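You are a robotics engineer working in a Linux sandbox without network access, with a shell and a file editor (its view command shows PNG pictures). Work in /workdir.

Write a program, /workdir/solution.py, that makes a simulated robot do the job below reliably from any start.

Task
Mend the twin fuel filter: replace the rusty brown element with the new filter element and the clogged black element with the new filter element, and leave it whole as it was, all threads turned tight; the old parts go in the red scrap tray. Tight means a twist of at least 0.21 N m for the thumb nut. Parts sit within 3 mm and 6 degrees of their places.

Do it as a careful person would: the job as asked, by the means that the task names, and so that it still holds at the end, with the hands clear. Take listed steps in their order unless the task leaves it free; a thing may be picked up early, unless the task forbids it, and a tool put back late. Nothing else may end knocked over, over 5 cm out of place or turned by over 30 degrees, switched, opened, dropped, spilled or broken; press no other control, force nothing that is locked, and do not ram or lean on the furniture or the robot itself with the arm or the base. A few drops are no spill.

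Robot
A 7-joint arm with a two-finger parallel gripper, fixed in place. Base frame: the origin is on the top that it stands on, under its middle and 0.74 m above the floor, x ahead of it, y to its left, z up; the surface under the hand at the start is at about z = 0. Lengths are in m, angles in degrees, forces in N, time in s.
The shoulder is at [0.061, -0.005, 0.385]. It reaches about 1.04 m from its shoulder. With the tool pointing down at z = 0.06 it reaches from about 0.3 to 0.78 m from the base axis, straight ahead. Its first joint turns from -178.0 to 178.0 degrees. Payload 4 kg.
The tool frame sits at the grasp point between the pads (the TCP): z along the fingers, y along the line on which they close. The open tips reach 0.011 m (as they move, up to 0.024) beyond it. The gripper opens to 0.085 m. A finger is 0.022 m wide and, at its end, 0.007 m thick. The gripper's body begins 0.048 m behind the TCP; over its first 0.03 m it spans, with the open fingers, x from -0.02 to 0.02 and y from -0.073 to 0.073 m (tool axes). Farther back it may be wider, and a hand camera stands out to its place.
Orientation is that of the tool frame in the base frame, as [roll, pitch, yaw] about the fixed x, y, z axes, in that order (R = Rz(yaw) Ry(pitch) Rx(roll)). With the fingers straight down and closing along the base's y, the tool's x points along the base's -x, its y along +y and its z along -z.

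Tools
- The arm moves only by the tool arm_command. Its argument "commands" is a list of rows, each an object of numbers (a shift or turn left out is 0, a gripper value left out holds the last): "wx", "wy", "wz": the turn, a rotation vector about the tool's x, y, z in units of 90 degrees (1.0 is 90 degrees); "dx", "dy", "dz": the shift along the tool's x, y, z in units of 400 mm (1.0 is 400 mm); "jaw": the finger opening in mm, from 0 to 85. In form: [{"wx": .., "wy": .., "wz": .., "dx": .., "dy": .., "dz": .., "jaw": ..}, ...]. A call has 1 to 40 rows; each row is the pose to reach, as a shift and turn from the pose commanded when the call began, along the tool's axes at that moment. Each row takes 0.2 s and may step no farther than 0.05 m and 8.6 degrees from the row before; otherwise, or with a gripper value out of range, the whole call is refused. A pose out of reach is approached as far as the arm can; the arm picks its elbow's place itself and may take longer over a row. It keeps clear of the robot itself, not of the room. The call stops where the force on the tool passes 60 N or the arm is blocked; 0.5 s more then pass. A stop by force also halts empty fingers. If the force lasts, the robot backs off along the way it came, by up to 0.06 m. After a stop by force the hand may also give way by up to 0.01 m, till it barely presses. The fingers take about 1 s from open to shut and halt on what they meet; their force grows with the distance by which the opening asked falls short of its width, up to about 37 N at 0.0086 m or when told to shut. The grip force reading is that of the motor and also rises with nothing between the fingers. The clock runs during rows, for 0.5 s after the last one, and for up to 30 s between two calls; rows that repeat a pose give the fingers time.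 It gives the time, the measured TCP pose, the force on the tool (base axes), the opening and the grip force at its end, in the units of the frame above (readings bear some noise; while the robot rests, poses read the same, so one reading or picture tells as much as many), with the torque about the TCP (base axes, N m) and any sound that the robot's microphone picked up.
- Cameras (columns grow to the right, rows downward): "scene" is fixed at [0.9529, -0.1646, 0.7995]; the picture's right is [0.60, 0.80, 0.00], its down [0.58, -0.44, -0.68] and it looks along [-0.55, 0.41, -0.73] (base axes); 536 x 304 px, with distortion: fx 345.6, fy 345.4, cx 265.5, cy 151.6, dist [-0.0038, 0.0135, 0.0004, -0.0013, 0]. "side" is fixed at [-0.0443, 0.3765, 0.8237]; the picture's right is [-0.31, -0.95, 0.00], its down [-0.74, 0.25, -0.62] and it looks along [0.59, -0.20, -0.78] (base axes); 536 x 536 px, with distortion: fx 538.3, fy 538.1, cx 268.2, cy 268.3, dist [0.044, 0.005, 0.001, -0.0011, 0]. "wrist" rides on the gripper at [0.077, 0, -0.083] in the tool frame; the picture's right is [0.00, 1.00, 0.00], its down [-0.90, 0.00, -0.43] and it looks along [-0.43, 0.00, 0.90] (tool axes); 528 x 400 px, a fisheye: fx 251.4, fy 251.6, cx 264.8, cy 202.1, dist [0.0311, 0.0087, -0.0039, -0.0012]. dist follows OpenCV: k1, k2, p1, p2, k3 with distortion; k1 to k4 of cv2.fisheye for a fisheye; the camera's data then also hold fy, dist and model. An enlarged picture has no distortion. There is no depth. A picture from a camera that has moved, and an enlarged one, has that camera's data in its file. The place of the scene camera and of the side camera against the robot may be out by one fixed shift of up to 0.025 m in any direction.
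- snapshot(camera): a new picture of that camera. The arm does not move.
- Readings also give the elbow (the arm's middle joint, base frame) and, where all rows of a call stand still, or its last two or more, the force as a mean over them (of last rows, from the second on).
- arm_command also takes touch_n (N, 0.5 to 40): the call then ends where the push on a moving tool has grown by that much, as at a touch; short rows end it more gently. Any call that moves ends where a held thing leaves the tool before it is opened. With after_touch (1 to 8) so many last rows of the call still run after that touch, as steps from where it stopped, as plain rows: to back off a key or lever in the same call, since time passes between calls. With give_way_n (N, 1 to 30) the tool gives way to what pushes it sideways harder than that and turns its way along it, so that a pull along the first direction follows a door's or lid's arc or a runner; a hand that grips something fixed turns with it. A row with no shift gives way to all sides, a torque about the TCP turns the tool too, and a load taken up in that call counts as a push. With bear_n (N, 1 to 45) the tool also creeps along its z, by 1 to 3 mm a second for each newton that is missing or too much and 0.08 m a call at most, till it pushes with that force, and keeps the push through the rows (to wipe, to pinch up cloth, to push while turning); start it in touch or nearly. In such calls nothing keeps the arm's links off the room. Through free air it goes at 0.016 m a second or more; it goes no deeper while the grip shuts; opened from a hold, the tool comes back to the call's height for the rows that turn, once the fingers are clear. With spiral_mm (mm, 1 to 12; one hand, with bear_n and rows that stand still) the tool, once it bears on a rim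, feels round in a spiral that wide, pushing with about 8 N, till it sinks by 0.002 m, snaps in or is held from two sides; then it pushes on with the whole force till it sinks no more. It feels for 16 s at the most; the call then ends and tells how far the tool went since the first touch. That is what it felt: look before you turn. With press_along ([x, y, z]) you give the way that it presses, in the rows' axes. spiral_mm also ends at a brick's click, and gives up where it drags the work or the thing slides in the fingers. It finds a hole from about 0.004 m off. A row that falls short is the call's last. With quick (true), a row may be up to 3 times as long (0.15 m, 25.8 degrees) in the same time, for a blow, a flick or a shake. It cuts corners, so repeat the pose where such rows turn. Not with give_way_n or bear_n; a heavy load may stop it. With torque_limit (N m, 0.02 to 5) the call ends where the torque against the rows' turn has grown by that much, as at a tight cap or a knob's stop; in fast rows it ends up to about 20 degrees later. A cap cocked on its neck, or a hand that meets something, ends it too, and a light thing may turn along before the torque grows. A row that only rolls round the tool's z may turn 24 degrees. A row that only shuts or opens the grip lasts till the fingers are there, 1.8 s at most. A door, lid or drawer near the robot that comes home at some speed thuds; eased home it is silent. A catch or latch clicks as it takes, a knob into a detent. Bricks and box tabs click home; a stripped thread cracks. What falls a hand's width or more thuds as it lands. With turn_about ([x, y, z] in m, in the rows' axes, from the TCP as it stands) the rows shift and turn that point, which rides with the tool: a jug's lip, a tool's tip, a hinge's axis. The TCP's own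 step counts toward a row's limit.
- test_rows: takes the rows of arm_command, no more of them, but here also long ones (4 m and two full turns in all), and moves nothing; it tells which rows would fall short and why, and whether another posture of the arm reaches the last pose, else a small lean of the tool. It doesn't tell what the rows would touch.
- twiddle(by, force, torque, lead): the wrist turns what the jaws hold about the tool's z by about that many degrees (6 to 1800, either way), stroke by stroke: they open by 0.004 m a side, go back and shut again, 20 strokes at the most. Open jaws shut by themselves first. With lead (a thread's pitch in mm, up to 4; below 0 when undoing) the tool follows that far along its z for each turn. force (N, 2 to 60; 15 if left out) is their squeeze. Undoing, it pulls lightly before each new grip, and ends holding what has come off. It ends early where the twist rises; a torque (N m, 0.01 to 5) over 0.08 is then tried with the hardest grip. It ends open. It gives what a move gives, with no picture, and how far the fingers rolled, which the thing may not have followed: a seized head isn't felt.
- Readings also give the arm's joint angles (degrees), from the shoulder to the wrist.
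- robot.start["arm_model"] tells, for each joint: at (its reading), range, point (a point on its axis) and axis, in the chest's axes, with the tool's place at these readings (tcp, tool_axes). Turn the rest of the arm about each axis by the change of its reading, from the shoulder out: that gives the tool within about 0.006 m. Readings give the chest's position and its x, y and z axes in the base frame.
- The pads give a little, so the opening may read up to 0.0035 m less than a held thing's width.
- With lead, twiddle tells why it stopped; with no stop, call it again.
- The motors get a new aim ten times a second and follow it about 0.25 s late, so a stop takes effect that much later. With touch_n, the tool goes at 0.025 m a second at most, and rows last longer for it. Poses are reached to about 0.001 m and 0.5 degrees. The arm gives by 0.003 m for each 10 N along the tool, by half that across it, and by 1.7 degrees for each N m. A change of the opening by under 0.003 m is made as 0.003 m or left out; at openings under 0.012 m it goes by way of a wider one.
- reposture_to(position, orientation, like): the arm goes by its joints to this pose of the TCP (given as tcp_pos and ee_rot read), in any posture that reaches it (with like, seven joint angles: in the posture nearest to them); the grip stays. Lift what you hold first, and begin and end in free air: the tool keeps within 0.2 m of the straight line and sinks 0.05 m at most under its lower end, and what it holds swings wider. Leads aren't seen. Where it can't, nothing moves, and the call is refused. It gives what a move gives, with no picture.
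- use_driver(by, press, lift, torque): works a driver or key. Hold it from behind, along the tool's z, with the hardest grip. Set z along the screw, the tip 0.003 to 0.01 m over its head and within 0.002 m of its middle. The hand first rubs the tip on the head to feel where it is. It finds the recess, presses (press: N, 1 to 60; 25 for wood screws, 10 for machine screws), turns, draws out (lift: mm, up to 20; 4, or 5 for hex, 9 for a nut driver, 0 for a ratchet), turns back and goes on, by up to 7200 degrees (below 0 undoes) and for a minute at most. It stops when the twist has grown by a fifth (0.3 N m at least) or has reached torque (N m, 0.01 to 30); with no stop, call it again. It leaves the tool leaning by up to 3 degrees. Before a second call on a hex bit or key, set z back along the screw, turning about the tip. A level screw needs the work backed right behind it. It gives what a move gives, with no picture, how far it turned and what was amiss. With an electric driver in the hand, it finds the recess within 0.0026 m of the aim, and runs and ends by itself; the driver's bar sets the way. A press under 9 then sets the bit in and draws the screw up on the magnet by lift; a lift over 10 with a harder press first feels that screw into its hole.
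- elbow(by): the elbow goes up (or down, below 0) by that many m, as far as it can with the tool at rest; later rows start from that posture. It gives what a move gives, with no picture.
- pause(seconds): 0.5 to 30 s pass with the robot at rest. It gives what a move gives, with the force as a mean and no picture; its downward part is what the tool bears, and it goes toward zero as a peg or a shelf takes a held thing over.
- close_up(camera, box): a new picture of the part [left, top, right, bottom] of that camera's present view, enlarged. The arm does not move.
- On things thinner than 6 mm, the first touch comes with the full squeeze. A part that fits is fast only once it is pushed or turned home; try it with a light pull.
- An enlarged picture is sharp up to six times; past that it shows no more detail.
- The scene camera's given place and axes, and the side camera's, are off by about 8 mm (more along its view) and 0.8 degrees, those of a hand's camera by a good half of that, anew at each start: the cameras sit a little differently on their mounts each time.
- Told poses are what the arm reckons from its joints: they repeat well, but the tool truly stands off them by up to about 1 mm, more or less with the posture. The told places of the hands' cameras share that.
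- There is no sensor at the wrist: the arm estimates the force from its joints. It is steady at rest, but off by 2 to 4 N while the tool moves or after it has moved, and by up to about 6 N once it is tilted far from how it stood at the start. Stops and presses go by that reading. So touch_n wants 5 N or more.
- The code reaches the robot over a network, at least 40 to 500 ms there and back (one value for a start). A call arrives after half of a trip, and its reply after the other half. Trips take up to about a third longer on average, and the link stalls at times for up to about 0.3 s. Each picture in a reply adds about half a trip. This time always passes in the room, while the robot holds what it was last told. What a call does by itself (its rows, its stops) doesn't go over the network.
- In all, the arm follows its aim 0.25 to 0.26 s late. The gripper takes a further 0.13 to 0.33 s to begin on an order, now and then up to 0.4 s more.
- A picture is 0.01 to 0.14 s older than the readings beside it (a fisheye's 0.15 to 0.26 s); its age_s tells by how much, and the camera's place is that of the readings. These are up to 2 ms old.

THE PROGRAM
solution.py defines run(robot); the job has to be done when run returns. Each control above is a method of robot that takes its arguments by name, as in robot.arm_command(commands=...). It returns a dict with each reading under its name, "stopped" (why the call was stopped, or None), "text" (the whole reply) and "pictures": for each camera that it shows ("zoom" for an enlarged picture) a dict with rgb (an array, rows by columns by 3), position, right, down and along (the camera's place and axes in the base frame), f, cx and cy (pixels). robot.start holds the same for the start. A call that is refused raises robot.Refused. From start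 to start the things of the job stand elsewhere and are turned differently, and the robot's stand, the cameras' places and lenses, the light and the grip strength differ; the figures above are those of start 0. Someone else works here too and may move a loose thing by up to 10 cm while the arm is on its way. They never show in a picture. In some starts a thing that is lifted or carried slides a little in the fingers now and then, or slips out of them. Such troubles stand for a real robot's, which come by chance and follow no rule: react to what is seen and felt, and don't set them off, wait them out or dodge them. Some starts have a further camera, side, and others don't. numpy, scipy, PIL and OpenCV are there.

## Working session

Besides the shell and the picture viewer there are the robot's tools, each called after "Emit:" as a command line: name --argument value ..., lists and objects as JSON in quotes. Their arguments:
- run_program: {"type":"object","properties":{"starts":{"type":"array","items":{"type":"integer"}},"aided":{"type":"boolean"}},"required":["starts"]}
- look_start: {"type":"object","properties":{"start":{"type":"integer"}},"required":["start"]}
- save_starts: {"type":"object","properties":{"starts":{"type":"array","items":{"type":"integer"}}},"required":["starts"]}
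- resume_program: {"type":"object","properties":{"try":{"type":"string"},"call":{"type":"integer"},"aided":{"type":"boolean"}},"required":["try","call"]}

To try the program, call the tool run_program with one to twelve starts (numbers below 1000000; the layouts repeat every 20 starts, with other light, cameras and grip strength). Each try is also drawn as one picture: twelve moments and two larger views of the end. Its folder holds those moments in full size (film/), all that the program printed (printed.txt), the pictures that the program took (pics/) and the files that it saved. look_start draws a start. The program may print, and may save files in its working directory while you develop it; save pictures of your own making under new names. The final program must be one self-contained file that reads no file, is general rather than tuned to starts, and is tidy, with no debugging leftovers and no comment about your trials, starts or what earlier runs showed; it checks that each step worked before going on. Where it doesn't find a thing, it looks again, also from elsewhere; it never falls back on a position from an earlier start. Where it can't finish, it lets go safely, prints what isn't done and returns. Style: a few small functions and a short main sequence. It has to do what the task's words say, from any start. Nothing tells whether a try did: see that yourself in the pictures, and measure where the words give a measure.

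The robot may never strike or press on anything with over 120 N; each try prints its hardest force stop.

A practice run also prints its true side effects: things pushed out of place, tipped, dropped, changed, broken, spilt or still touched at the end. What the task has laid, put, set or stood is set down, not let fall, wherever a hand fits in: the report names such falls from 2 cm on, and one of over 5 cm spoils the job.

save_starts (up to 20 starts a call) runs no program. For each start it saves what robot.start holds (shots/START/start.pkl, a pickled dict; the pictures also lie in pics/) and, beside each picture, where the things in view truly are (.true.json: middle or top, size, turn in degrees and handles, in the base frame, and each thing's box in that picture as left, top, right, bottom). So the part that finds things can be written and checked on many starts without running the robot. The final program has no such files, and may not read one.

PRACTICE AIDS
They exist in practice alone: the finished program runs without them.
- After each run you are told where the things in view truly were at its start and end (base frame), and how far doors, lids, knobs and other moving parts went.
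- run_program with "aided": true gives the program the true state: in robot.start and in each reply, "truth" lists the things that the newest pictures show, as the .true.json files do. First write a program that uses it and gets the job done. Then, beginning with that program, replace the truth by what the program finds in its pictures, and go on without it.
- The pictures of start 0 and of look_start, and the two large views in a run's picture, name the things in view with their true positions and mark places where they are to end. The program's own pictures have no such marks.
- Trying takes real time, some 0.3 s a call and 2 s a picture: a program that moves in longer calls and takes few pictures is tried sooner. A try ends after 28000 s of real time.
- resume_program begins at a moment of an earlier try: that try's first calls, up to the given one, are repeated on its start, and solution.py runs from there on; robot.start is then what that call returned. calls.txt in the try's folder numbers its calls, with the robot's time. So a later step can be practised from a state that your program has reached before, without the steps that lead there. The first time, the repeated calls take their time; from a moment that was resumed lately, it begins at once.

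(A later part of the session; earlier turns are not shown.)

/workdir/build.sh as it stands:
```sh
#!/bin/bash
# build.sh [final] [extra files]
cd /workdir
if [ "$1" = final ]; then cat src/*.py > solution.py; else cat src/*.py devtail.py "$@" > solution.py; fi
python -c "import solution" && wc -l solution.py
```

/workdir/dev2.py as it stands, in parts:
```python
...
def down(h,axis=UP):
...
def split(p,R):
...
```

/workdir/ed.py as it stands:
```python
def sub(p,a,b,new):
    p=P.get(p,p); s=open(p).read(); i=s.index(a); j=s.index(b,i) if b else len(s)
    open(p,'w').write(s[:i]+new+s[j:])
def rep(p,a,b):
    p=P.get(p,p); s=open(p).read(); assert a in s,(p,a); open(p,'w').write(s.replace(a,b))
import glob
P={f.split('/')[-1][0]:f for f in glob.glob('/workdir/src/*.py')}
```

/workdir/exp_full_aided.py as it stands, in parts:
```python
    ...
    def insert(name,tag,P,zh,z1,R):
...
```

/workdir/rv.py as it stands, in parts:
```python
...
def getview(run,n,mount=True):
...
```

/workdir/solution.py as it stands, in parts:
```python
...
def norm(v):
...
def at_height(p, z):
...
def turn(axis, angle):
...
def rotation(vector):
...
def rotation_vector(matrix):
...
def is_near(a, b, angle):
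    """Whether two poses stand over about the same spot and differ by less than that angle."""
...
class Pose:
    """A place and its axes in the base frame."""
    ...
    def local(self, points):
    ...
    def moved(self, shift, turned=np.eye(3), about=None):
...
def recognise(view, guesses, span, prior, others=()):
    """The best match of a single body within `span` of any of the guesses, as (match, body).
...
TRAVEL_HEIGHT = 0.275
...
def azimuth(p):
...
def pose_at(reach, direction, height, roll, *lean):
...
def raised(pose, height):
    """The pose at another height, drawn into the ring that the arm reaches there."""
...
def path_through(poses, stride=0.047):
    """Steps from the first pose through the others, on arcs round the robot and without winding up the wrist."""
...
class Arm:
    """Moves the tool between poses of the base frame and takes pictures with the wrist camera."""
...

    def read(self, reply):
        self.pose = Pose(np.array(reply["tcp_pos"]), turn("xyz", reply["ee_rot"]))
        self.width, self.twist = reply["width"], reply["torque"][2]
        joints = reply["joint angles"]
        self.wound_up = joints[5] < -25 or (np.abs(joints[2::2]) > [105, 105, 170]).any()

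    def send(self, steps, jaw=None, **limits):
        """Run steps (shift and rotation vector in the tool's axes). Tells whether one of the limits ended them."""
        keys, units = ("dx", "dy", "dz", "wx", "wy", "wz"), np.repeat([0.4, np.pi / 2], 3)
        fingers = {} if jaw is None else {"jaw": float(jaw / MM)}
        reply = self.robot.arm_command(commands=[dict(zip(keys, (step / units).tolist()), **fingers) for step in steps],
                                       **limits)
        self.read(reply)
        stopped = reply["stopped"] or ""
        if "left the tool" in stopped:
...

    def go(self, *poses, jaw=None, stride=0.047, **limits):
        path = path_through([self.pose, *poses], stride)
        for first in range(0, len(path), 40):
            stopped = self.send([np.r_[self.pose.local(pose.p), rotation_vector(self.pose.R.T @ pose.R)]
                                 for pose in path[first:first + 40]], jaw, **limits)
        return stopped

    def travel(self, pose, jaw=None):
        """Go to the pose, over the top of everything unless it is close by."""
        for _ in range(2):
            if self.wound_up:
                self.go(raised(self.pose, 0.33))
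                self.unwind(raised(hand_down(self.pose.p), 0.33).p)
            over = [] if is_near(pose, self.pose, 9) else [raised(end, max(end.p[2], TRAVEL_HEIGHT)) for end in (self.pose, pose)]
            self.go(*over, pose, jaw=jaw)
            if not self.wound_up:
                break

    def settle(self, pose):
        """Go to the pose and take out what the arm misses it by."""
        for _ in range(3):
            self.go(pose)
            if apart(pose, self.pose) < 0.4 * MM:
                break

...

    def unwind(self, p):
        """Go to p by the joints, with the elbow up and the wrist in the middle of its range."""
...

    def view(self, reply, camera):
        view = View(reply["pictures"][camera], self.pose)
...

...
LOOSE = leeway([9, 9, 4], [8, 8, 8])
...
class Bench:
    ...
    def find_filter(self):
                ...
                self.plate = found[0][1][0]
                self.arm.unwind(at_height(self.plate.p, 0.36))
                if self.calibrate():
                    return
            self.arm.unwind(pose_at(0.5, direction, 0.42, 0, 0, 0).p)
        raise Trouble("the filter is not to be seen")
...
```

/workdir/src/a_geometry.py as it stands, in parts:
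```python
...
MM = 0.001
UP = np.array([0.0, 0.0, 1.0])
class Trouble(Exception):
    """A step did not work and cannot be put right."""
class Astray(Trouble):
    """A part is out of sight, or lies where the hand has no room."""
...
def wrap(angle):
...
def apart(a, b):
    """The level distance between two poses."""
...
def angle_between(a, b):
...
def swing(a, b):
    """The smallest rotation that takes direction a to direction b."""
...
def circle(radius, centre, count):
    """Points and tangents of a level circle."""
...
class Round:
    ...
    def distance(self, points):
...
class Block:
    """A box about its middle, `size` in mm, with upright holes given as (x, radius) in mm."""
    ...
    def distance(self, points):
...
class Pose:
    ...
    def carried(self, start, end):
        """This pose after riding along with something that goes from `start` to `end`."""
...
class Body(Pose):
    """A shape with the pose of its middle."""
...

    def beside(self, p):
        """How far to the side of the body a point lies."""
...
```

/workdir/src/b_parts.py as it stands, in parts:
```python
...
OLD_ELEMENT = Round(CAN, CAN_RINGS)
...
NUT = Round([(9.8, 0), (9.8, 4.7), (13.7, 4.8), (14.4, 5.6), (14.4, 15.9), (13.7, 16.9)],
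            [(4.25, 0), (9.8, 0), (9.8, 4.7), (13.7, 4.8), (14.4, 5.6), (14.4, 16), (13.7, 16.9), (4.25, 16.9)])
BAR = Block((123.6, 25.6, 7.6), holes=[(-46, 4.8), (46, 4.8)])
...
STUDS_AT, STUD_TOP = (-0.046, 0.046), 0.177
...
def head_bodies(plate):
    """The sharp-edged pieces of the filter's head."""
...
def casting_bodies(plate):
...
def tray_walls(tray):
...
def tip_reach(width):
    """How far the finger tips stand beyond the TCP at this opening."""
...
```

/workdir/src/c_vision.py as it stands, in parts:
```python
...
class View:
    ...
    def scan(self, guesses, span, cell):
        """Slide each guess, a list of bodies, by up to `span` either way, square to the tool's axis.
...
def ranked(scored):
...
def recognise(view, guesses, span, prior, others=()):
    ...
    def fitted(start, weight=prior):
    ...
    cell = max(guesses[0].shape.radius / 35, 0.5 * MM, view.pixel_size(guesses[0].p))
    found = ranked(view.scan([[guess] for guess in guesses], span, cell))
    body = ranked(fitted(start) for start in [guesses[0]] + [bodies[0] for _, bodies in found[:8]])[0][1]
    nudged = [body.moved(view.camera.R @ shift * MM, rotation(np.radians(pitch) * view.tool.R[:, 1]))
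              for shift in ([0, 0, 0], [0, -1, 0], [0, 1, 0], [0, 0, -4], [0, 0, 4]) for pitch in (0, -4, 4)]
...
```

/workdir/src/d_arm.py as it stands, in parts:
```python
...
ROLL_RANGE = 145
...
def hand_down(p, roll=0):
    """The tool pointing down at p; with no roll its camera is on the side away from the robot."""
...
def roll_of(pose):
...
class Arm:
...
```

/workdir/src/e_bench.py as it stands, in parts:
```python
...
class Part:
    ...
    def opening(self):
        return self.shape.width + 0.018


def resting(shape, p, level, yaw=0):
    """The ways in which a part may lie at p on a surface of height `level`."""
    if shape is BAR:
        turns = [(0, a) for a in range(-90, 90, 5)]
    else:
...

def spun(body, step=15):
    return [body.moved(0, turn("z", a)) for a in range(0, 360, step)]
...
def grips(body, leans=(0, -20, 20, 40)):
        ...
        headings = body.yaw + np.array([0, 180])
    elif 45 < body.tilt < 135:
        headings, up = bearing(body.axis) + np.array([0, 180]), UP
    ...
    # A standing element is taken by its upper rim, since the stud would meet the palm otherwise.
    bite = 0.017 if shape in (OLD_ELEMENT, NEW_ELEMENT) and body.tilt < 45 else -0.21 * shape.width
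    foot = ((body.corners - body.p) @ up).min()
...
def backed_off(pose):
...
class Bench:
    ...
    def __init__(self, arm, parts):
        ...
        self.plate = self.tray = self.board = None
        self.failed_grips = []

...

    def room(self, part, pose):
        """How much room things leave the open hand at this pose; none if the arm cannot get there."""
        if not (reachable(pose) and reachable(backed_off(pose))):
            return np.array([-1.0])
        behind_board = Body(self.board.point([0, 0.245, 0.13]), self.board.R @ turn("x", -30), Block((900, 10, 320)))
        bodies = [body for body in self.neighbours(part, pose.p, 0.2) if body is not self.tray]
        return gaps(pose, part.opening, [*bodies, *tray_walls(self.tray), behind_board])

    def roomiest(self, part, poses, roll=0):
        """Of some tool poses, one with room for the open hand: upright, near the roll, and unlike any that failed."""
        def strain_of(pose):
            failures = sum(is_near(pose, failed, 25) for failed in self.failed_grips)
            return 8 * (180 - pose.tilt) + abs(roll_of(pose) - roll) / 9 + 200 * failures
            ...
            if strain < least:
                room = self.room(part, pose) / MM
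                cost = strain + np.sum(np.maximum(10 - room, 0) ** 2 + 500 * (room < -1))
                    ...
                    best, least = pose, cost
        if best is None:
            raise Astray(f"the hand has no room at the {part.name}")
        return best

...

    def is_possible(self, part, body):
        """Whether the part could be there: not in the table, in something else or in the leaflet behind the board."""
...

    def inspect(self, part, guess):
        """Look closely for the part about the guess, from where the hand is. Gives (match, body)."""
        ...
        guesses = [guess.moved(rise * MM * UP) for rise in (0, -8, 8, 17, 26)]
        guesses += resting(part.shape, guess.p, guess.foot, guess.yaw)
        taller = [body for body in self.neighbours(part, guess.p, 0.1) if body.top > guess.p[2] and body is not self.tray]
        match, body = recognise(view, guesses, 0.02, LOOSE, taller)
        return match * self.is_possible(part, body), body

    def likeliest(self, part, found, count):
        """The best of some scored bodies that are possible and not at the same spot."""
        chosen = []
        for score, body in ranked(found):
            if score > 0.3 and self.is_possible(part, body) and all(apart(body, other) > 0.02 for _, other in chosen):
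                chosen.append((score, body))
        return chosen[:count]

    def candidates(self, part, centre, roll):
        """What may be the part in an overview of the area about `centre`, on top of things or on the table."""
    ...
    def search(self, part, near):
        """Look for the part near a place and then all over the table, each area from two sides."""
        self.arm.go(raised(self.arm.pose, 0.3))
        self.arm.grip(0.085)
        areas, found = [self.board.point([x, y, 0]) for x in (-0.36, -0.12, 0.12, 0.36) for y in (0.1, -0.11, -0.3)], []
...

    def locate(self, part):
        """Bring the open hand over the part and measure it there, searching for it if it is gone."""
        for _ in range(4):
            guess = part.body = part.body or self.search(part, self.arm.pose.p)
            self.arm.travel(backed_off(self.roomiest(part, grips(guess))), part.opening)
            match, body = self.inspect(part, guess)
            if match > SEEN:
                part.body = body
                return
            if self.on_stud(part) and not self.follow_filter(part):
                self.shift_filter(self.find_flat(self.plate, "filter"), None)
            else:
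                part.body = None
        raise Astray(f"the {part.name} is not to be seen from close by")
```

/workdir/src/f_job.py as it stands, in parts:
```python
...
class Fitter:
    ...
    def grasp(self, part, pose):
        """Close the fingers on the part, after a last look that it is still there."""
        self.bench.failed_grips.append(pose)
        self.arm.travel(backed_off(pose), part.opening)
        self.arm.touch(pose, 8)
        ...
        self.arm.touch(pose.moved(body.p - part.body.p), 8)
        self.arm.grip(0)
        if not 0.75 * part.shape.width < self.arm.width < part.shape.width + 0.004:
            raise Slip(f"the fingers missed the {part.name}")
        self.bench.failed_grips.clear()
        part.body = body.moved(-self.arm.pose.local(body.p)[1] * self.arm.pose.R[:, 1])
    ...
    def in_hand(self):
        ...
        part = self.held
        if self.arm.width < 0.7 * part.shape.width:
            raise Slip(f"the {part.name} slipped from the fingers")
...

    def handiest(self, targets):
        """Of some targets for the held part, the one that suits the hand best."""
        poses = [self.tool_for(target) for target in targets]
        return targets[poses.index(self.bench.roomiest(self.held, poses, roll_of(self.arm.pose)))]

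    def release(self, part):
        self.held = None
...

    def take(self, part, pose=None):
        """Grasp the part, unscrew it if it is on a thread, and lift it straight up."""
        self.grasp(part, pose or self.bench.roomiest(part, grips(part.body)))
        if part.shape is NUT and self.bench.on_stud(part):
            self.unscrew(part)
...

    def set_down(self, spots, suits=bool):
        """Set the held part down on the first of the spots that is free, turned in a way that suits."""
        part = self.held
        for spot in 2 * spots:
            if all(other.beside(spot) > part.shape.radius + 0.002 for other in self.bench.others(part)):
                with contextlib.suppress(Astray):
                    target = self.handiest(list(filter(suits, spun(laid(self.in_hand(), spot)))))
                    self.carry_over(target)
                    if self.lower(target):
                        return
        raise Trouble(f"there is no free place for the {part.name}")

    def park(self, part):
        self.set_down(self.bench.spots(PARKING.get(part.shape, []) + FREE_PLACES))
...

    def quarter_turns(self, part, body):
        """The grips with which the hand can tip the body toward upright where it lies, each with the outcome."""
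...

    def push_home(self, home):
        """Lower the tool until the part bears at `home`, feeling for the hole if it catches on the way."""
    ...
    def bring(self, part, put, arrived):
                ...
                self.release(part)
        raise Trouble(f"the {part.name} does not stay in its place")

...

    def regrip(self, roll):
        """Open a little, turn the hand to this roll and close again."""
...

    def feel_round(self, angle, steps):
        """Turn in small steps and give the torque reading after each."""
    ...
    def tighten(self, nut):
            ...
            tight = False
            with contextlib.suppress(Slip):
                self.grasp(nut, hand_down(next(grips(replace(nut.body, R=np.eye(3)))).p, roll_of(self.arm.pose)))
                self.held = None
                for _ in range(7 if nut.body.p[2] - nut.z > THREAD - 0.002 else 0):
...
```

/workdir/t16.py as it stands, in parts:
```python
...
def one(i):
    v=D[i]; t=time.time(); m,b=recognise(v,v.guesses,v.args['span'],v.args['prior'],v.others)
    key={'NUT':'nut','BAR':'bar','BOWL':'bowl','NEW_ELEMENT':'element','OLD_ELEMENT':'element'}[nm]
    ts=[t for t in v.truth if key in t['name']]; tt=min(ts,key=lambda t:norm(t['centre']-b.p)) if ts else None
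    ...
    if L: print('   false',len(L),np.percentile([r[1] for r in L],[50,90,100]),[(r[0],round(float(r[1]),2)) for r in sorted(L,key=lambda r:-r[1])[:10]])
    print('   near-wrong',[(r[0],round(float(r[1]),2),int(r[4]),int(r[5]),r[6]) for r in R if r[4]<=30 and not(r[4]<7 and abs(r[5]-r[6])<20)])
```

```bash
cd /workdir && cp -r src src_bak_a && python - <<'E'
from ed import *
# ---- arm
sub('d','    def read(self, reply):','    def send(','''    def read(self, reply):
        self.pose = Pose(np.array(reply["tcp_pos"]), turn("xyz", reply["ee_rot"]))
        self.width, self.squeeze, self.twist = reply["width"], reply["finger_force"], reply["torque"][2]
        self.joints = np.array(reply["joint angles"])
        self.fell_short = "out of reach" in reply["text"]

    @property
    def wound_up(self):
        return self.joints[5] < -25 or (np.abs(self.joints[2::2]) > [105, 105, 170]).any()

    def holds(self, shape):
        return self.squeeze > 5 and abs(self.width - shape.width) < 0.004

''')
sub('d','    def go(self','    def settle','''    def go(self, *poses, jaw=None, stride=0.047, **limits):
        path = path_through([self.pose, *poses], stride)
        for first in range(0, len(path), 40):
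            stopped = self.send([np.r_[self.pose.local(pose.p), rotation_vector(self.pose.R.T @ pose.R)]
                                 for pose in path[first:first + 40]], jaw, **limits)
            if stopped or self.fell_short:
                break
        return stopped

    def travel(self, pose, jaw=None):
        """Go to the pose, over the top of everything unless it is close by."""
        if is_near(pose, self.pose, 9):
            self.go(pose, jaw=jaw)
            return
        for _ in range(2):
            if self.wound_up:
                self.go(raised(self.pose, 0.33))
                self.face(azimuth(self.pose.p))
            self.go(*(raised(end, max(end.p[2], TRAVEL_HEIGHT)) for end in (self.pose, pose)), pose, jaw=jaw)
            if not (self.fell_short and self.wound_up):
                break

''')
sub('d','    def unwind(self','    def view(self','''    def tool_at(self, joints):
        """The tool's pose at these joint angles."""
        model = self.robot.start["arm_model"]
        pose = Pose(np.array(model["tcp"]), np.transpose(model["tool_axes"]))
        for point, axis, angle in reversed(list(zip(model["point"], model["axis"], joints - model["at"]))):
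            pose = pose.moved(0, rotation(np.radians(angle) * np.array(axis)), np.array(point))
        return pose.moved(np.array(self.robot.start["chest position"]))

    def face(self, direction):
        """Go by the joints, in stages, to a high pose in that direction with the elbow up and the wrist unwound."""
        posture = np.array([direction, 20, 0, 85, 0, 75, 0])
        for joints in np.linspace(self.joints, posture, int(np.abs(posture - self.joints).max() / 45) + 2)[1:]:
            pose = self.tool_at(joints)
            angles = Rotation.from_matrix(pose.R).as_euler("xyz", degrees=True)
            self.read(self.robot.reposture_to(position=pose.p.tolist(), orientation=angles.tolist(), like=joints.tolist()))

''')
rep('e','self.arm.unwind(at_height(self.plate.p, 0.36))','self.arm.face(azimuth(self.plate.p))')
rep('e','self.arm.unwind(pose_at(0.5, direction, 0.42, 0, 0, 0).p)','self.arm.face(direction)')
E
cat > /tmp/fk.py <<'E'
import sys,pickle,glob; sys.path.insert(0,'/workdir')
from solution import *
class R: pass
for run in ('014_start36','014_start37','014_start28'):
    r=R(); r.start=pickle.load(open(f'/workdir/runs/{run}/c0000.pkl','rb')); a=Arm(r)
    for f in sorted(glob.glob(f'/workdir/runs/{run}/c*.pkl'))[-1::-80]:
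        d=pickle.load(open(f,'rb'))
        if 'joint angles' not in d: continue
        a.read(d); p=a.tool_at(a.joints); print(a.joints,(p.p-a.pose.p)*1000,np.degrees(norm(rotation_vector(p.R.T@a.pose.R))).round(2))
    a.read(pickle.load(open(sorted(glob.glob(f'/workdir/runs/{run}/c*.pkl'))[-1],'rb')))
    posture = np.array([azimuth(a.pose.p), 20, 0, 85, 0, 75, 0])
    for j in np.linspace(a.joints,posture,9): p=a.tool_at(j); print('   ',j,p.p*1000,180-p.tilt)
E
./build.sh && python /tmp/fk.py
```

```text
1343 solution.py
[   5.    12.1  -22.1  133.3 -122.6  -73.9   33. ] [-0.1 -0.2  0.4] 0.12
[ -7.6  28.9  12.4 102.7  -7.9  48.8 -22. ] [-0.4 -0.3 -0.2] 0.04
[ 32.4  43.   -1.6 122.9   4.1  14.4  -4. ] [-0.6  0.1 -0.1] 0.09
[  51.3   92.1   47.6  121.1  -17.1   14.5 -109.3] [-0.3 -0.4 -0.1] 0.06
[-53.   54.2 -61.7  95.1  52.4  64.1 102.7] [-0.1 -0.2  0. ] 0.06
[ 22.3  19.   23.3 105.9  -9.1  56.8 -55.1] [-0.6 -0.3 -0.6] 0.07
    [   5.    12.1  -22.1  133.3 -122.6  -73.9   33. ] [ 331.3 -141.   360.1] 53.95919969235436
    [   0.9   13.1  -19.3  127.3 -107.3  -55.3   28.9] [ 467.3 -108.3  356.1] 49.51599119299496
    [ -3.1  14.1 -16.6 121.2 -91.9 -36.7  24.8] [578.9 -68.7 381.8] 51.749461416021546
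    [ -7.2  15.1 -13.8 115.2 -76.6 -18.1  20.6] [651.9 -30.4 414.3] 55.12961713210906
    [-11.2  16.1 -11.1 109.2 -61.3   0.5  16.5] [682.8  -5.1 432.4] 54.89735761520605
    [-15.3  17.   -8.3 103.1 -46.   19.2  12.4] [675.   -6.1 426.9] 48.76200586677024
    [-19.3  18.   -5.5  97.1 -30.7  37.8   8.2] [632.8 -43.2 404.2] 36.65428011498605
    [-23.4  19.   -2.8  91.  -15.3  56.4   4.1] [ 559.1 -115.1  384.1] 19.8358451949494
    [-27.4  20.    0.   85.    0.   75.    0. ] [ 457.8 -205.1  389.3] 0.004576749651590717
[ -54.1   46.9  -57.8   69.9 -138.3  -78.3  153.1] [-0.2 -0.3  0.6] 0.07
[-27.1  38.  -20.  114.1  23.9  31.8 -22.9] [-0.7 -0.2 -0. ] 0.1
[-39.6  39.6 -33.3  93.8  25.5  54.4 -21.9] [-0.1  0.5 -0.3] 0.18
[-55.7  60.5 -70.2  95.3  60.5  69.8  96.6] [ 0.6 -0.7  0.6] 0.16
    [ -54.1   46.9  -57.8   69.9 -138.3  -78.3  153.1] [ 565.7 -267.5  331. ] 5.224189468623962
    [ -50.8   43.5  -50.6   71.8 -121.   -59.1  134. ] [ 649.7 -356.8  373.3] 31.41668795360812
    [ -47.5   40.2  -43.3   73.7 -103.7  -40.   114.8] [ 727.7 -389.9  456. ] 53.93824373202537
    [-44.3  36.8 -36.1  75.6 -86.4 -20.8  95.7] [ 787.7 -355.1  531.4] 69.08344563721062
    [-41.   33.5 -28.9  77.5 -69.2  -1.6  76.5] [ 814.4 -276.2  559.5] 73.30187673793195
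    [-37.7  30.1 -21.7  79.3 -51.9  17.5  57.4] [ 794.7 -196.8  529.7] 65.53661540410486
    [-34.4  26.7 -14.5  81.2 -34.6  36.7  38.3] [ 723.3 -155.   464.1] 48.34747570958763
    [-31.1  23.4  -7.2  83.1 -17.3  55.8  19.1] [ 605.2 -164.1  404.3] 25.505702917454414
    [-27.8  20.    0.   85.    0.   75.    0. ] [ 456.3 -207.8  389.3] 0.004248913041067226
[ -9.2  67.2 -50.  145.1  73.9 117.  -90.8] [ 0.1 -0.3  0.4] 0.1
[ 25.5  16.5 -17.5 102.8   5.5  61.5  -5.3] [-0.  -0.2  0.2] 0.07
[-56.5  51.7 -31.9 106.5  45.6  35.3   7.1] [ 0.2 -0.4 -0.1] 0.1
[-53.2  56.  -62.9  94.9  54.3  65.  101.4] [0.5 0.2 0.1] 0.1
[-29.7  36.9 -17.6  88.7  12.3  56.2  63. ] [-0.5 -0.2 -0.2] 0.13
    [ -9.2  67.2 -50.  145.1  73.9 117.  -90.8] [ 332.9 -191.8  276. ] 76.05577139195185
    [-12.4  61.3 -43.8 137.6  64.7 111.8 -79.5] [ 283.5 -213.   298.8] 80.66489799201014
    [-15.7  55.4 -37.5 130.1  55.4 106.5 -68.1] [ 238.8 -212.1  309.5] 80.93698605377779
    [-18.9  49.5 -31.2 122.6  46.2 101.2 -56.8] [ 211.7 -195.2  307.3] 76.21832985767864
    [-22.1  43.6 -25.  115.   37.   96.  -45.4] [ 211.9 -173.7  296.9] 66.7871853023479
    [-25.4  37.7 -18.8 107.5  27.7  90.8 -34. ] [ 242.3 -160.7  287.7] 53.52229378018606
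    [-28.6  31.8 -12.5 100.   18.5  85.5 -22.7] [ 297.7 -167.5  292.3] 37.42877935539451
    [-31.8  25.9  -6.2  92.5   9.2  80.2 -11.3] [ 365.2 -200.1  323.1] 19.366808148825385
    [-35.1  20.    0.   85.    0.   75.    0. ] [ 427.2 -256.1  389.3] 0.00838793233745605
```

```bash
cd /workdir && python - <<'E'
from ed import *
sub('d','    def travel(self','    def settle','''    def travel(self, pose, jaw=None):
        """Go to the pose, over the top of everything unless it is close by, and unwind the arm if need be."""
        def over_the_top():
            self.go(*(raised(end, max(end.p[2], TRAVEL_HEIGHT)) for end in (self.pose, pose)), pose, jaw=jaw)

        if is_near(pose, self.pose, 9):
            self.go(pose, jaw=jaw)
            return
        if not self.wound_up:
            over_the_top()
        if self.wound_up or self.fell_short:
            self.go(raised(self.pose, 0.33))
            self.face(azimuth(pose.p))
            over_the_top()

''')
rep('a','''    def beside(self, p):''','''    @property
    def quarters(self):
        """By how many quarter turns it is tipped: 0 upright, 1 on its side, 2 upside down."""
        return round(self.tilt / 90)

    def beside(self, p):''')
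rep('c','''    found = ranked(view.scan([[guess] for guess in guesses], span, cell))
    body = ranked(fitted(start) for start in [guesses[0]] + [bodies[0] for _, bodies in found[:8]])[0][1]
''','''    found = [bodies[0] for _, bodies in ranked(view.scan([[guess] for guess in guesses], span, cell))]
    starts = [guesses[0], *found[:5]]
    for quarters in range(3):
        starts += [body for body in found[5:] if body.quarters == quarters][:3]
    body = ranked(map(fitted, starts))[0][1]
''')
sub('e','def resting(','def spun(','''def resting(shape, p, level, yaw=0, propped=False):
    """The ways in which a part may lie at p on a surface of height `level`, also propped on something if asked."""
    if shape is BAR:
        turns = [turn("xz", [tilt, yaw + a]) for tilt in (0, 25, -25, 90)[:4 if propped else 1] for a in range(-90, 90, 5)]
    else:
        turns = [turn("yz", [tilt, yaw + a]) for tilt in (0, 20, 90, 180, 65, 115, 160)[:7 if propped else 4]
                 for a in np.linspace(0, 360, int(1.5 + 23 * np.sin(np.radians(tilt))), endpoint=False)]
    bodies = [Body(p, axes, shape) for axes in turns]
    return [body.moved((level - body.foot) * UP) for body in bodies]


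def laid(body, p):
    """The body on a level surface at p: upright, on its side or upside down, whichever is nearest."""
    body = body.moved(p - body.p, swing(body.axis, (UP, at_height(body.axis, 0), -UP)[body.quarters]))
    return body.moved((p[2] - body.foot) * UP)


''')
rep('e','elif 45 < body.tilt < 135:','elif body.quarters == 1:')
rep('e','and body.tilt < 45 else','and body.quarters == 0 else')
rep('e','guesses += resting(part.shape, guess.p, guess.foot, guess.yaw)','guesses += resting(part.shape, guess.p, guess.foot, guess.yaw, propped=True)')
rep('e','''        return self.shape.width + 0.018
''','''        return self.shape.width + 0.018

    @property
    def hold(self):
        """The opening that holds the part without squeezing it hard."""
        return self.shape.width - 0.0045
''')
rep('f','''        self.arm.grip(0)
        if not 0.75 * part.shape.width < self.arm.width < part.shape.width + 0.004:''','''        self.arm.grip(part.hold)
        if not self.arm.holds(part.shape):''')
rep('f','if self.arm.width < 0.7 * part.shape.width:','if not self.arm.holds(part.shape):')
E
grep -n "bar\b\|BAR" src/e_bench.py src/f_job.py | head -30; cat rv.py
```

```text
src/e_bench.py:31:    if shape is BAR:
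src/e_bench.py:58:    if shape is BAR:
src/f_job.py:8:PARKING = {BOWL: [(-0.04, -0.18), (0.05, -0.18)], NUT: [(0.16, -0.085), (0.22, -0.085)], BAR: [(0.17, -0.21)]}
src/f_job.py:148:            target = self.handiest(spun(self.bench.seat(part), 180 if part.shape is BAR else 15))
src/f_job.py:193:                if part.body.tilt > 45 and part.shape not in (BAR, OLD_ELEMENT):
src/f_job.py:312:    bar = Part("clamp bar", BAR, 0, 0.155)
src/f_job.py:316:    kept = [*nuts, bar, *bowls]
src/f_job.py:322:            ("lay ready", fitter.gather, kept), ("fit", fitter.fit, [*new, *bowls, bar]),
# review tool for runs made with devtail:  python rv.py out.png cols H run:n run:n ...
import glob,pickle,sys,time,os,re
for f in sorted(glob.glob('/workdir/src/*.py')): exec(compile(open(f).read(),f,'exec'))
from mont import mont
np.set_printoptions(precision=2,suppress=True,linewidth=200)
def rep(run,n): return pickle.load(open(f'/workdir/runs/{run}/c{n:04d}.pkl','rb'))
def mount_of(run):
    for l in open(f'/workdir/runs/{run}/log.txt'):
        if 'calibrate -> True' in l:
            a=re.findall(r'\[([^\]]*)\]',l); return np.r_[np.array(a[0].split(),float)*MM,np.radians(np.array(a[1].split(),float))]
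    return np.zeros(6)
def getview(run,n,mount=True):
    r=rep(run,n); k=n
    while 'tcp_pos' not in rep(run,k): k-=1
    m=rep(run,k); tool=Pose(np.array(m['tcp_pos']),turn('xyz',m['ee_rot']))
    pic=r['pictures'].get('zoom') or r['pictures']['wrist']
    v=View(pic,tool); v.truth=r.get('truth',[]); v.width=m['width']
    if mount: v.correct(mount_of(run))
    f=f'/workdir/runs/{run}/r{n:04d}.pkl'; v.body=None
    if os.path.exists(f):
        nm,mt,p,R,cp,cR=pickle.load(open(f,'rb'))[:6]
        if mount: v.camera=Pose(cp,cR)
        v.body=Body(p,R,globals()[nm]); v.m=mt
    v.hide(hand_bodies(tool,m['width'])[2:])
    return v
def draw(v,bodies,others=(),sc=2,gamma=0.7,txt=''):
    im=(255*(v.rgb[:,:,::-1]/255)**gamma*(0.7+0.3*v.clear[...,None])).astype(np.uint8); im=cv2.resize(im,None,fx=sc,fy=sc,interpolation=cv2.INTER_CUBIC)
    if bodies:
        pts,px,n=v.outline(bodies,others)
        if len(px):
            o,q=v.nearest_edges(px,n,2)
            for p,oo,qq in zip(px,o,q): cv2.circle(im,tuple(int(x) for x in ((p+0.5)*sc-0.5)*16),30,(0,255,0) if qq>0.4 and abs(oo)<1.5 else (255,0,255),-1,cv2.LINE_AA,4)
    cv2.putText(im,txt,(5,22*sc),0,0.7*sc,(0,255,255),2)
    return im
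def show(items,out,cols=3,H=400,bare=False):
    ims=[]
    for it in items:
        run,n=it.split(':'); run=run.replace('_','_start') if 'start' not in run else run
        for k in n.split(','):
            v=getview(run,int(k)); ims.append(draw(v,[v.body] if v.body and not bare else [],txt=f'{run} {k} '+(f'{v.m:.2f}' if v.body else '')))
    mont(ims,out,cols,H)
if __name__=='__main__':
    show([a for a in sys.argv[4:] if a!='bare'],sys.argv[1],int(sys.argv[2]),int(sys.argv[3]),'bare' in sys.argv)
```

```bash
cd /workdir && ls shots/0 shots/0/pics; python - <<'E'
import json,glob,pickle
from rv import *
for k in range(20):
    T={}
    for f in glob.glob(f'shots/{k}/**/*.true.json',recursive=True):
        d=json.load(open(f)); d=d if isinstance(d,list) else d.get('things',d)
        for t in d: T.setdefault(t['name']+str(np.round(t.get('centre',t.get('middle')),2)),t)
    B=[t for t in T.values() if t['name']=='clamp bar'][0]; tr=[t for t in T.values() if 'tray' in t['name']][0]
    F=Pose(np.array(B['centre']),turn('z',B['yaw']))
    if F.local(np.array(tr['centre']))[0]<0: F=Pose(F.p,turn('z',B['yaw']+180))
    F=Pose(at_height(F.point([0,0.04,0]),0),F.R)
    L=[t for t in T.values() if 'leaflet' in t['name']]
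    N=[F.local(np.array(t['centre']))[:2] for t in T.values() if 'new' in t['name']]
    if k==0: print(L[0])
    print(k,F.p[:2],round(F.yaw),'base',F.local(np.zeros(3))[:2],[(F.local(np.array(l['centre'])),round(wrap(l['yaw']-F.yaw))) for l in L],N)
E
```

```text
shots/0:
pics
start.pkl

shots/0/pics:
000_scene.json
000_scene.png
000_scene.true.json
000_side.json
000_side.png
000_side.true.json
000_wrist.json
000_wrist.png
000_wrist.true.jsonTraceback (most recent call last):
  File "<stdin>", line 7, in <module>
    return _wrapfunc(a, 'round', decimals=decimals, out=out)
    return _wrapit(obj, method, *args, **kwds)
    result = getattr(arr, method)(*args, **kwds)
TypeError: unsupported operand type(s) for *: 'NoneType' and 'float'
```

```bash
cd /workdir && python - <<'E'
import json,glob,pickle
from rv import *
seen={}
for d in sorted(glob.glob('runs/0*_start*')):
    k=int(d.split('start')[1])%20
    if k in seen or not os.path.exists(d+'/c0000.pkl'): continue
    T=pickle.load(open(d+'/c0000.pkl','rb')).get('truth')
    if not T: continue
    B=[t for t in T if t['name']=='clamp bar'][0]
    F=Pose(np.array(B['centre']),turn('z',B['yaw']))
    F=Pose(at_height(F.point([0,0.04,0]),0),F.R)
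    L=[t for t in T if 'leaflet' in t['name']]
    N=[F.local(np.array(t['centre']))[:2] for t in T if 'new' in t['name']]
    if not seen: print(L[0])
    seen[k]=f"{k} {F.p[:2]} {round(F.yaw)} base {F.local(np.zeros(3))[:2]} "+' '.join(f"{F.local(np.array(l['centre']))*1000} {round(wrap(l['yaw']-F.yaw))}" for l in L)+' '.join(map(str,N))
for k in sorted(seen): print(seen[k])
E
```

```text
Traceback (most recent call last):
  File "<stdin>", line 14, in <module>
IndexError: list index out of range
```

View /workdir/start0/pics/000_scene.png

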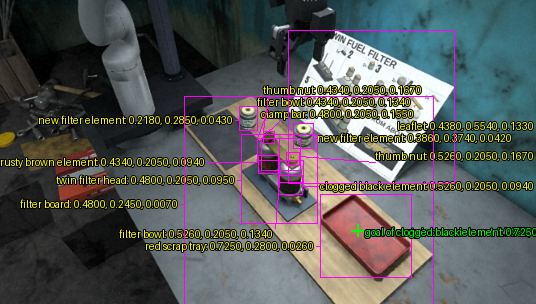

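```bash
cd /workdir && head -c 900 shots/0/pics/000_scene.true.json; echo; python - <<'E'
import json,glob,pickle
from rv import *
seen={}
for d in sorted(glob.glob('runs/0*_start*')):
    k=int(d.split('start')[1])%20
    if k in seen or not os.path.exists(d+'/c0000.pkl'): continue
    T=pickle.load(open(d+'/c0000.pkl','rb')).get('truth')
    if not T: continue
    B=[t for t in T if t['name']=='clamp bar'][0]
    F=Pose(np.array(B['centre']),turn('z',B['yaw']))
    F=Pose(at_height(F.point([0,0.04,0]),0),F.R)
    L=[t for t in T if 'leaflet' in t['name']]
    N=[F.local(np.array(t['centre']))[:2] for t in T if 'new' in t['name']]
    if k==1 and L: print(L[0])
    seen[k]=f"{k} {F.p[:2]} {round(F.yaw)} base {F.local(np.zeros(3))[:2]} "+' '.join(f"{(F.local(np.array(l['centre']))*1000).round()} {round(wrap(l['yaw']-F.yaw))}" for l in L)+' '.join(map(str,N))
for k in sorted(seen): print(seen[k])
E
```

```text
{"time_s": 0.0, "things": [{"name": "clamp bar", "centre": [0.48, 0.205, 0.155], "size": [0.124, 0.026, 0.008], "yaw": 0.0, "tilt": 0, "foot_top_z": [0.151, 0.159], "box": [261, 138, 300, 170]}, {"name": "new filter element", "centre": [0.386, 0.374, 0.042], "size": [0.056, 0.056, 0.06], "yaw": -61.0, "tilt": 0, "foot_top_z": [0.012, 0.072], "box": [293, 123, 313, 148]}, {"name": "filter bowl", "centre": [0.434, 0.205, 0.134], "size": [0.056, 0.056, 0.035], "yaw": 0.0, "tilt": 0, "foot_top_z": [0.116, 0.151], "box": [257, 138, 279, 160]}, {"name": "new filter element", "centre": [0.218, 0.285, 0.043], "size": [0.056, 0.056, 0.06], "yaw": -56.0, "tilt": 3, "foot_top_z": [0.011, 0.075], "box": [239, 106, 257, 130]}, {"name": "filter bowl", "centre": [0.526, 0.205, 0.134], "size": [0.056, 0.056, 0.035], "yaw": 0.0, "tilt": 0, "foot_top_z": [0.116, 0.151], "box": [279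, 160, 303, 182]}, {"nam
0 [0.48 0.24] 0 base [-0.48 -0.24] [-42. 309. 133.] 5[-0.09  0.13] [-0.26  0.04]
1 [0.48 0.24] 0 base [-0.48 -0.24] [-0.26  0.01] [-0.26  0.13]
2 [ 0.51 -0.1 ] -45 base [-0.43 -0.29] [-0.33  0.06] [-0.19  0.1 ]
3 [0.43 0.29] 0 base [-0.43 -0.29] [-0.23  0.05] [-0.07  0.15]
4 [0.43 0.24] 0 base [-0.43 -0.24] [ 18. 298. 133.] -9[-0.16  0.1 ] [-0.18  0.01]
5 [ 0.51 -0.1 ] -45 base [-0.43 -0.29] [ 17. 311. 133.] 0[-0.16  0.13] [-0.03  0.08]
8 [ 0.51 -0.1 ] -45 base [-0.43 -0.29] [-0.22 -0.04] [-0.34  0.15]
9 [0.48 0.24] 0 base [-0.48 -0.24] [0.06 0.06] [-0.21 -0.01]
10 [0.48 0.29] 0 base [-0.48 -0.29] [116. 280. 133.] -6[0.01 0.05] [-0.26  0.13]
11 [0.48 0.29] 0 base [-0.48 -0.29] [-0.26 -0.01] [-0.04  0.09]
12 [0.48 0.29] 0 base [-0.48 -0.29] [-0.07  0.11] [-0.22 -0.03]
13 [ 0.51 -0.1 ] -45 base [-0.43 -0.29] [-0.21  0.04] [-0.16 -0.07]
16 [ 0.51 -0.1 ] -45 base [-0.43 -0.29] [-97. 282. 133.] 5[-0.07  0.09] [-0.32  0.1 ]
17 [ 0.51 -0.1 ] -45 base [-0.43 -0.29] [-0.07  0.07] [-0.17 -0.08]
18 [0.48 0.29] 0 base [-0.48 -0.29] [-0.02  0.11] [-0.16  0.  ]
19 [0.43 0.29] 0 base [-0.43 -0.29] [-0.05  0.13] [-0.25 -0.01]
```

```bash
cd /workdir && python - <<'E'
from ed import *
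rep('e','''        turns = [turn("xz", [tilt, yaw + a]) for tilt in (0, 25, -25, 90)[:4 if propped else 1] for a in range(-90, 90, 5)]
''','''        tilts = [(0, 0), (25, 0), (-25, 0), (0, 20), (0, -20)][:5 if propped else 1]
        turns = [turn("xyz", [*tilt, yaw + a]) for tilt in tilts for a in range(-90, 90, 5)]
''')
rep('e','self.failed_grips = []','self.failures = []')
rep('e','for failed in self.failed_grips)','for failed in self.failures)')
rep('e','''        behind_board = Body(self.board.point([0, 0.245, 0.13]), self.board.R @ turn("x", -30), Block((900, 10, 320)))
        bodies = [body for body in self.neighbours(part, pose.p, 0.2) if body is not self.tray]
        return gaps(pose, part.opening, [*bodies, *tray_walls(self.tray), behind_board])
''','''        behind = self.board.point([0, max(0.245, self.board.local(pose.p)[1] + 0.1), 0.13])
        leaflet = Body(behind, self.board.R @ turn("x", -30), Block((900, 10, 320)))
        bodies = [body for body in self.neighbours(part, pose.p, 0.2) if body is not self.tray]
        return gaps(pose, part.opening, [*bodies, *tray_walls(self.tray), leaflet])
''')
sub('e','    def is_possible','    def inspect','''    def credit(self, part, body):
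        """How far a sighting is believed: not at all inside something else, and less so among the pictures
        of the leaflet behind the board or where the hand has gone in vain."""
        core = np.vstack([body.p, (body.p + body.corners) / 2])
        solids = self.others(part) + head_bodies(self.plate) + casting_bodies(self.plate)[:1]
        if core[:, 2].min() < -0.006 or any(np.mean(solid.distance(core) < -0.003) > 0.3 for solid in solids):
            return 0
        doubts = sum(apart(body, failed) < 0.02 for failed in self.failures) + 3 * (self.board.local(body.p)[1] > 0.21)
        return 0.88 ** doubts

''')
rep('e','match * self.is_possible(part, body), body','match * self.credit(part, body), body')
sub('e','    def likeliest','    def candidates','''    def likeliest(self, part, found, count):
        """The most credible of some scored bodies that are not at the same spot."""
        chosen = []
        for score, body in ranked((score * self.credit(part, body), body) for score, body in found):
            if score > 0.3 and all(apart(body, other) > 0.02 for _, other in chosen):
                chosen.append((score, body))
        return chosen[:count]

''')
sub('e','    def locate',None,'''    def locate(self, part):
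        """Bring the open hand over the part and measure it there, searching for it if it is gone."""
        for _ in range(6):
            guess = part.body = part.body or self.search(part, self.arm.pose.p)
            grip = self.roomiest(part, grips(guess))
            self.arm.travel(backed_off(grip) if grip else raised(hand_down(guess.p), 0.22), part.opening)
            match, body = self.inspect(part, guess)
            if match > SEEN:
                part.body = body
                return
            if self.on_stud(part) and not self.follow_filter(part):
                self.shift_filter(self.find_flat(self.plate, "filter"), None)
            else:
                self.failures.append(guess)
                part.body = None
        raise Astray(f"the {part.name} is not to be seen from close by")
''')
rep('e','''        if best is None:
            raise Astray(f"the hand has no room at the {part.name}")
        return best''','''        return best''')
rep('e','"""Of some tool poses, one with room for the open hand: upright, near the roll, and unlike any that failed."""','"""Of some tool poses, one with room for the open hand, if any: upright, near the roll, and not failed before."""')

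rep('f','''        self.bench.failed_grips.append(pose)
''','')
rep('f','self.bench.failed_grips.clear()','self.bench.failures.clear()')
sub('f','    def handiest','    def release','''    def handiest(self, targets):
        """Of some targets for the held part, the one that suits the hand best, if any."""
        poses = {self.tool_for(target): target for target in targets}
        return poses.get(self.bench.roomiest(self.held, poses, roll_of(self.arm.pose)))

''')
sub('f','    def take(self','        if part.shape is NUT and','''    def take(self, part, pose):
        """Grasp the part, unscrew it if it is on a thread, and lift it straight up."""
        self.grasp(part, pose)
''')
sub('f','    def set_down','    def park','''    def set_down(self, spots, suits=bool):
        """Set the held part down on the first of the spots that is free, if possible turned in a way that suits."""
        part = self.held
        for accept, spot in itertools.product((suits, bool), spots):
            if all(other.beside(spot) > part.shape.radius + 0.002 for other in self.bench.others(part)):
                target = self.handiest(filter(accept, spun(laid(self.in_hand(), spot))))
                if target:
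                    self.carry_over(target)
                    if self.lower(target):
                        return
        raise Trouble(f"there is no free place for the {part.name}")

''')
sub('f','    def quarter_turns','    def push_home','''    def tipping_grip(self, part, body):
        """A grip with which the hand can tip the body toward upright where it lies, if there is room for that."""
        if self.bench.neighbours(part, body.p, body.size + 0.005):
            return None
        for grip in sorted(grips(body, [-30]), key=lambda pose: abs(roll_of(pose))):
            ends = grip, grip.carried(body, tipped(body, grip))
            if tipped(body, grip).quarters < body.quarters and all(self.bench.room(part, end).min() > 0.005 for end in ends):
                return grip
        return None

    def turn_over(self, part, grip):
        """Give a fallen part a quarter turn toward upright, or lay it where the hand has room for that."""
        tipping = self.tipping_grip(part, part.body)
        elsewhere = [spot for spot in self.bench.spots(FREE_PLACES) if norm(spot - part.body.p) > 0.05]
        self.take(part, tipping or grip)
        target = tipped(part.body, self.arm.pose)
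        if tipping and target.quarters < part.body.quarters:
            self.arm.go(self.tool_for(target).moved(0.04 * UP))
            if self.lower(target):
                return
        self.set_down(elsewhere, lambda body: self.tipping_grip(part, body))

    def draw_out(self, part):
        """Put the shut fingers lightly on top of a part that is hemmed in, and draw it toward open space."""
        body = part.body
        near = [other for other in self.bench.neighbours(part, body.p, 1) if other.top > body.foot + 0.003]
        way = max(circle(0.03, 0 * UP, 24)[0], key=lambda way: min(other.beside(body.p + way) for other in near))
        top = at_height(body.p - way / 4, body.top + tip_reach(0))
        pose = self.bench.roomiest(part, [hand_down(top, roll) for roll in range(-135, 136, 15)], opening=0)
        if pose is None:
            raise Astray(f"the hand has no room at the {part.name}")
        self.arm.travel(backed_off(pose), 0)
        self.arm.touch(pose.moved(-0.008 * UP))
        self.arm.touch(self.arm.pose.moved(way), 15)
        self.bench.failures.append(body)
        self.arm.go(backed_off(self.arm.pose))

    def put_on_stud(self, part):
        """Thread the held part on to its stud; if it will not go, park it for a fresh grip."""
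        for _ in range(3):
            target = self.handiest(spun(self.bench.seat(part), 180 if part.shape is BAR else 15))
            if target is None:
                break
            entry = (STUD_TOP + 0.003 - target.foot) * UP
            beside = self.tool_for(target).moved(entry + 0.02 * UP)
            self.arm.travel(beside.moved(-0.05 * beside.R[:, 0]))
            self.look_in_hand()
            plate = self.bench.plate
            if angle_between(part.body.axis, -self.arm.pose.axis) > 10:
                break
            if not self.bench.follow_filter(part):
                self.bench.shift_filter(self.bench.find_flat(plate, "filter"), part)
                continue
            home = self.tool_for(target.carried(plate, self.bench.plate))
            self.arm.go(home.moved(entry + 0.012 * UP))
            self.arm.settle(home.moved(entry))
            if self.push_home(home.moved((THREAD if part.shape is NUT else 0) * UP)):
                self.in_hand()
                self.release(part)
                self.bench.follow_filter(part)
                return
            self.arm.go(self.arm.pose.moved(entry), stride=0.02)
        self.park(part)

''')
sub('f','            try:\n                if part.body.tilt > 45','        raise Trouble(f"the {part.name} does not stay','''            grip = self.bench.roomiest(part, grips(part.body))
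            try:
                if grip is None:
                    self.draw_out(part)
                elif part.body.quarters and part.shape not in (BAR, OLD_ELEMENT):
                    self.turn_over(part, grip)
                else:
                    self.take(part, grip)
                    put(part)
                    fallen = False
            except Slip:
                if self.held:
                    seat, fallen = self.bench.seat(part), True
                    part.body = seat if apart(seat, self.arm.pose) < 0.02 else None
                else:
                    self.bench.failures.append(self.arm.pose)
                self.release(part)
''')
sub('f','    def regrip','    def feel_round','''    def regrip(self, roll, jaw=0):
        """Open a little, turn the hand to this roll and close again."""
        self.arm.grip(NUT.width + 0.01)
        self.arm.roll(roll_of(self.arm.pose) - roll)
        self.arm.grip(jaw)

    def unscrew(self, nut):
        """Break the held nut loose and turn it off, stroke by stroke, until it follows a light pull."""
        rise = nut.body.p[2] - nut.z
        self.held = None
        for _ in range(14):
            self.regrip(-ROLL_RANGE, 0 if rise < THREAD / 2 else nut.hold)
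            self.arm.roll(-2 * ROLL_RANGE, PITCH)
            rise += PITCH * 2 * ROLL_RANGE / 360
            if rise > THREAD - 0.5 * MM:
                start = self.arm.pose
                if not self.arm.touch(start.moved(0.006 * UP)):
                    self.held = nut
                    return
                self.arm.go(start)
        raise Trouble(f"the {nut.name} does not come off")

''')
rep('f','''            with contextlib.suppress(Slip):
                self.park(self.held)
''','''            with contextlib.suppress(Trouble):
                self.park(self.held)
''')
rep('e','''def spun(body''','''def tipped(body, tool):
    """The body on the table after a quarter turn about the line on which the fingers close."""
    return laid(body.moved(0, rotation(np.pi / 2 * tool.R[:, 1])), at_height(body.p, 0))


def spun(body''')
rep('e','def room(self, part, pose):','def room(self, part, pose, shut=False):')
rep('e','How much room things leave the open hand','How much room things leave the hand')
rep('e','gaps(pose, part.opening, [','gaps(pose, 0 if shut else part.opening, [')
rep('e','def roomiest(self, part, poses, roll=0):','def roomiest(self, part, poses, roll=0, shut=False):')
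rep('e','one with room for the open hand, if any','one with room for the hand, if any')
rep('e','self.room(part, pose) / MM','self.room(part, pose, shut) / MM')
rep('f','opening=0)','shut=True)')
rep('e','''        self.arm.go(raised(self.arm.pose, 0.3))
''','''        self.arm.go(raised(self.arm.pose, 0.3))
''')
E
./build.sh && time python t16.py NUT,BOWL,BAR 014
```

```text
Shell command timed out.
Tool interaction exceeded 880.0 seconds.
```

```bash

```

```text
(no output)
```

```bash
cd /workdir && pkill -f t16.py; free -m; wc -l solution.py; cat > t20.py <<'E'
# t20.py SHAPES stride runs... : re-run inspect's recognise with present guesses (lazy loading)
from rv import *
import multiprocessing as mp
cv2.setNumThreads(1)
KEY={'NUT':'nut','BAR':'bar','BOWL':'bowl','NEW_ELEMENT':'element','OLD_ELEMENT':'element'}
def one(f):
    d=pickle.load(open(f,'rb')); run,n=f.split('/')[-2],int(f[-8:-4]); v=getview(run,n)
    mk=lambda t:Body(t[1],t[2],globals()[t[0]]); g=mk(d[6]['guesses'][0]); others=[mk(t) for t in d[6]['others']]
    guesses=[g.moved(r*MM*UP) for r in (0,-8,8,17,26)]+resting(g.shape,g.p,g.foot,g.yaw,propped=True)
    t=time.time(); m,b=recognise(v,guesses,0.02,LOOSE,others)
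    ts=[t for t in v.truth if KEY[d[0]] in t['name']]; tt=min(ts,key=lambda t:norm(t['centre']-b.p)) if ts else None
    return dict(tag=f"{run.replace('start','')}:{n}",m=round(float(m),2),old=round(float(d[1]),2),err=int(norm(tt['centre']-b.p)*1000) if tt else 999,tilt=int(b.tilt),T=tt['tilt'] if tt else 0,t=time.time()-t)
if __name__=='__main__':
  for nm in sys.argv[1].split(','):
    F=[]
    for a in sys.argv[3:]:
        for f in sorted(glob.glob(f"/workdir/runs/{a.replace('_','_start') if '_' in a else a+'_*'}/r*.pkl")):
            d=pickle.load(open(f,'rb'))
            if d[0]==nm and 'inspect' in d[6]['who']: F.append(f)
    F=F[::int(sys.argv[2])]
    with mp.Pool(2) as p: R=p.map(one,F,1)
    print(nm,len(R),'time',np.mean([r['t'] for r in R]))
    ok=lambda r:r['err']<7 and (abs(r['tilt']-r['T'])<20 or nm=='BAR')
    for name,L in (('up',[r for r in R if ok(r) and r['T']<45]),('fallen',[r for r in R if ok(r) and r['T']>45])):
        if L: print('  ',name,len(L),np.percentile([r['m'] for r in L],[0,10,50,90]),[(r['tag'],r['m']) for r in sorted(L,key=lambda r:r['m'])[:3]])
    L=[r for r in R if r['err']>30]
    if L: print('   false',len(L),np.percentile([r['m'] for r in L],[50,90,100]),'old',np.percentile([r['old'] for r in L],[50,90,100]),[(r['tag'],r['m']) for r in sorted(L,key=lambda r:-r['m'])[:6]])
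    print('   near-wrong',[(r['tag'],r['m'],r['err'],r['tilt'],r['T']) for r in R if r['err']<=30 and not ok(r)],flush=True)
E
(timeout 1500 python t20.py NUT,BOWL,BAR 3 014 > /tmp/t20.txt 2>&1 &) ; sleep 5; git diff --no-index --stat src_bak_a src | cat; grep -c "slipped from" runs/0{08,09,10,12,13,14}_*/log.txt | grep -v ":0"
```

```text
               total        used        free      shared  buff/cache   available
Mem:            3984         268        3801          13          77        3716
Swap:              0           0           0
1390 solution.py
runs/012_start10/log.txt:1
runs/012_start16/log.txt:3
runs/013_start25/log.txt:4
runs/014_start18/log.txt:2
runs/014_start19/log.txt:4
runs/014_start21/log.txt:2
runs/014_start22/log.txt:1
runs/014_start23/log.txt:2
runs/014_start28/log.txt:2
runs/014_start31/log.txt:2
runs/014_start37/log.txt:1bash: git: command not found
```

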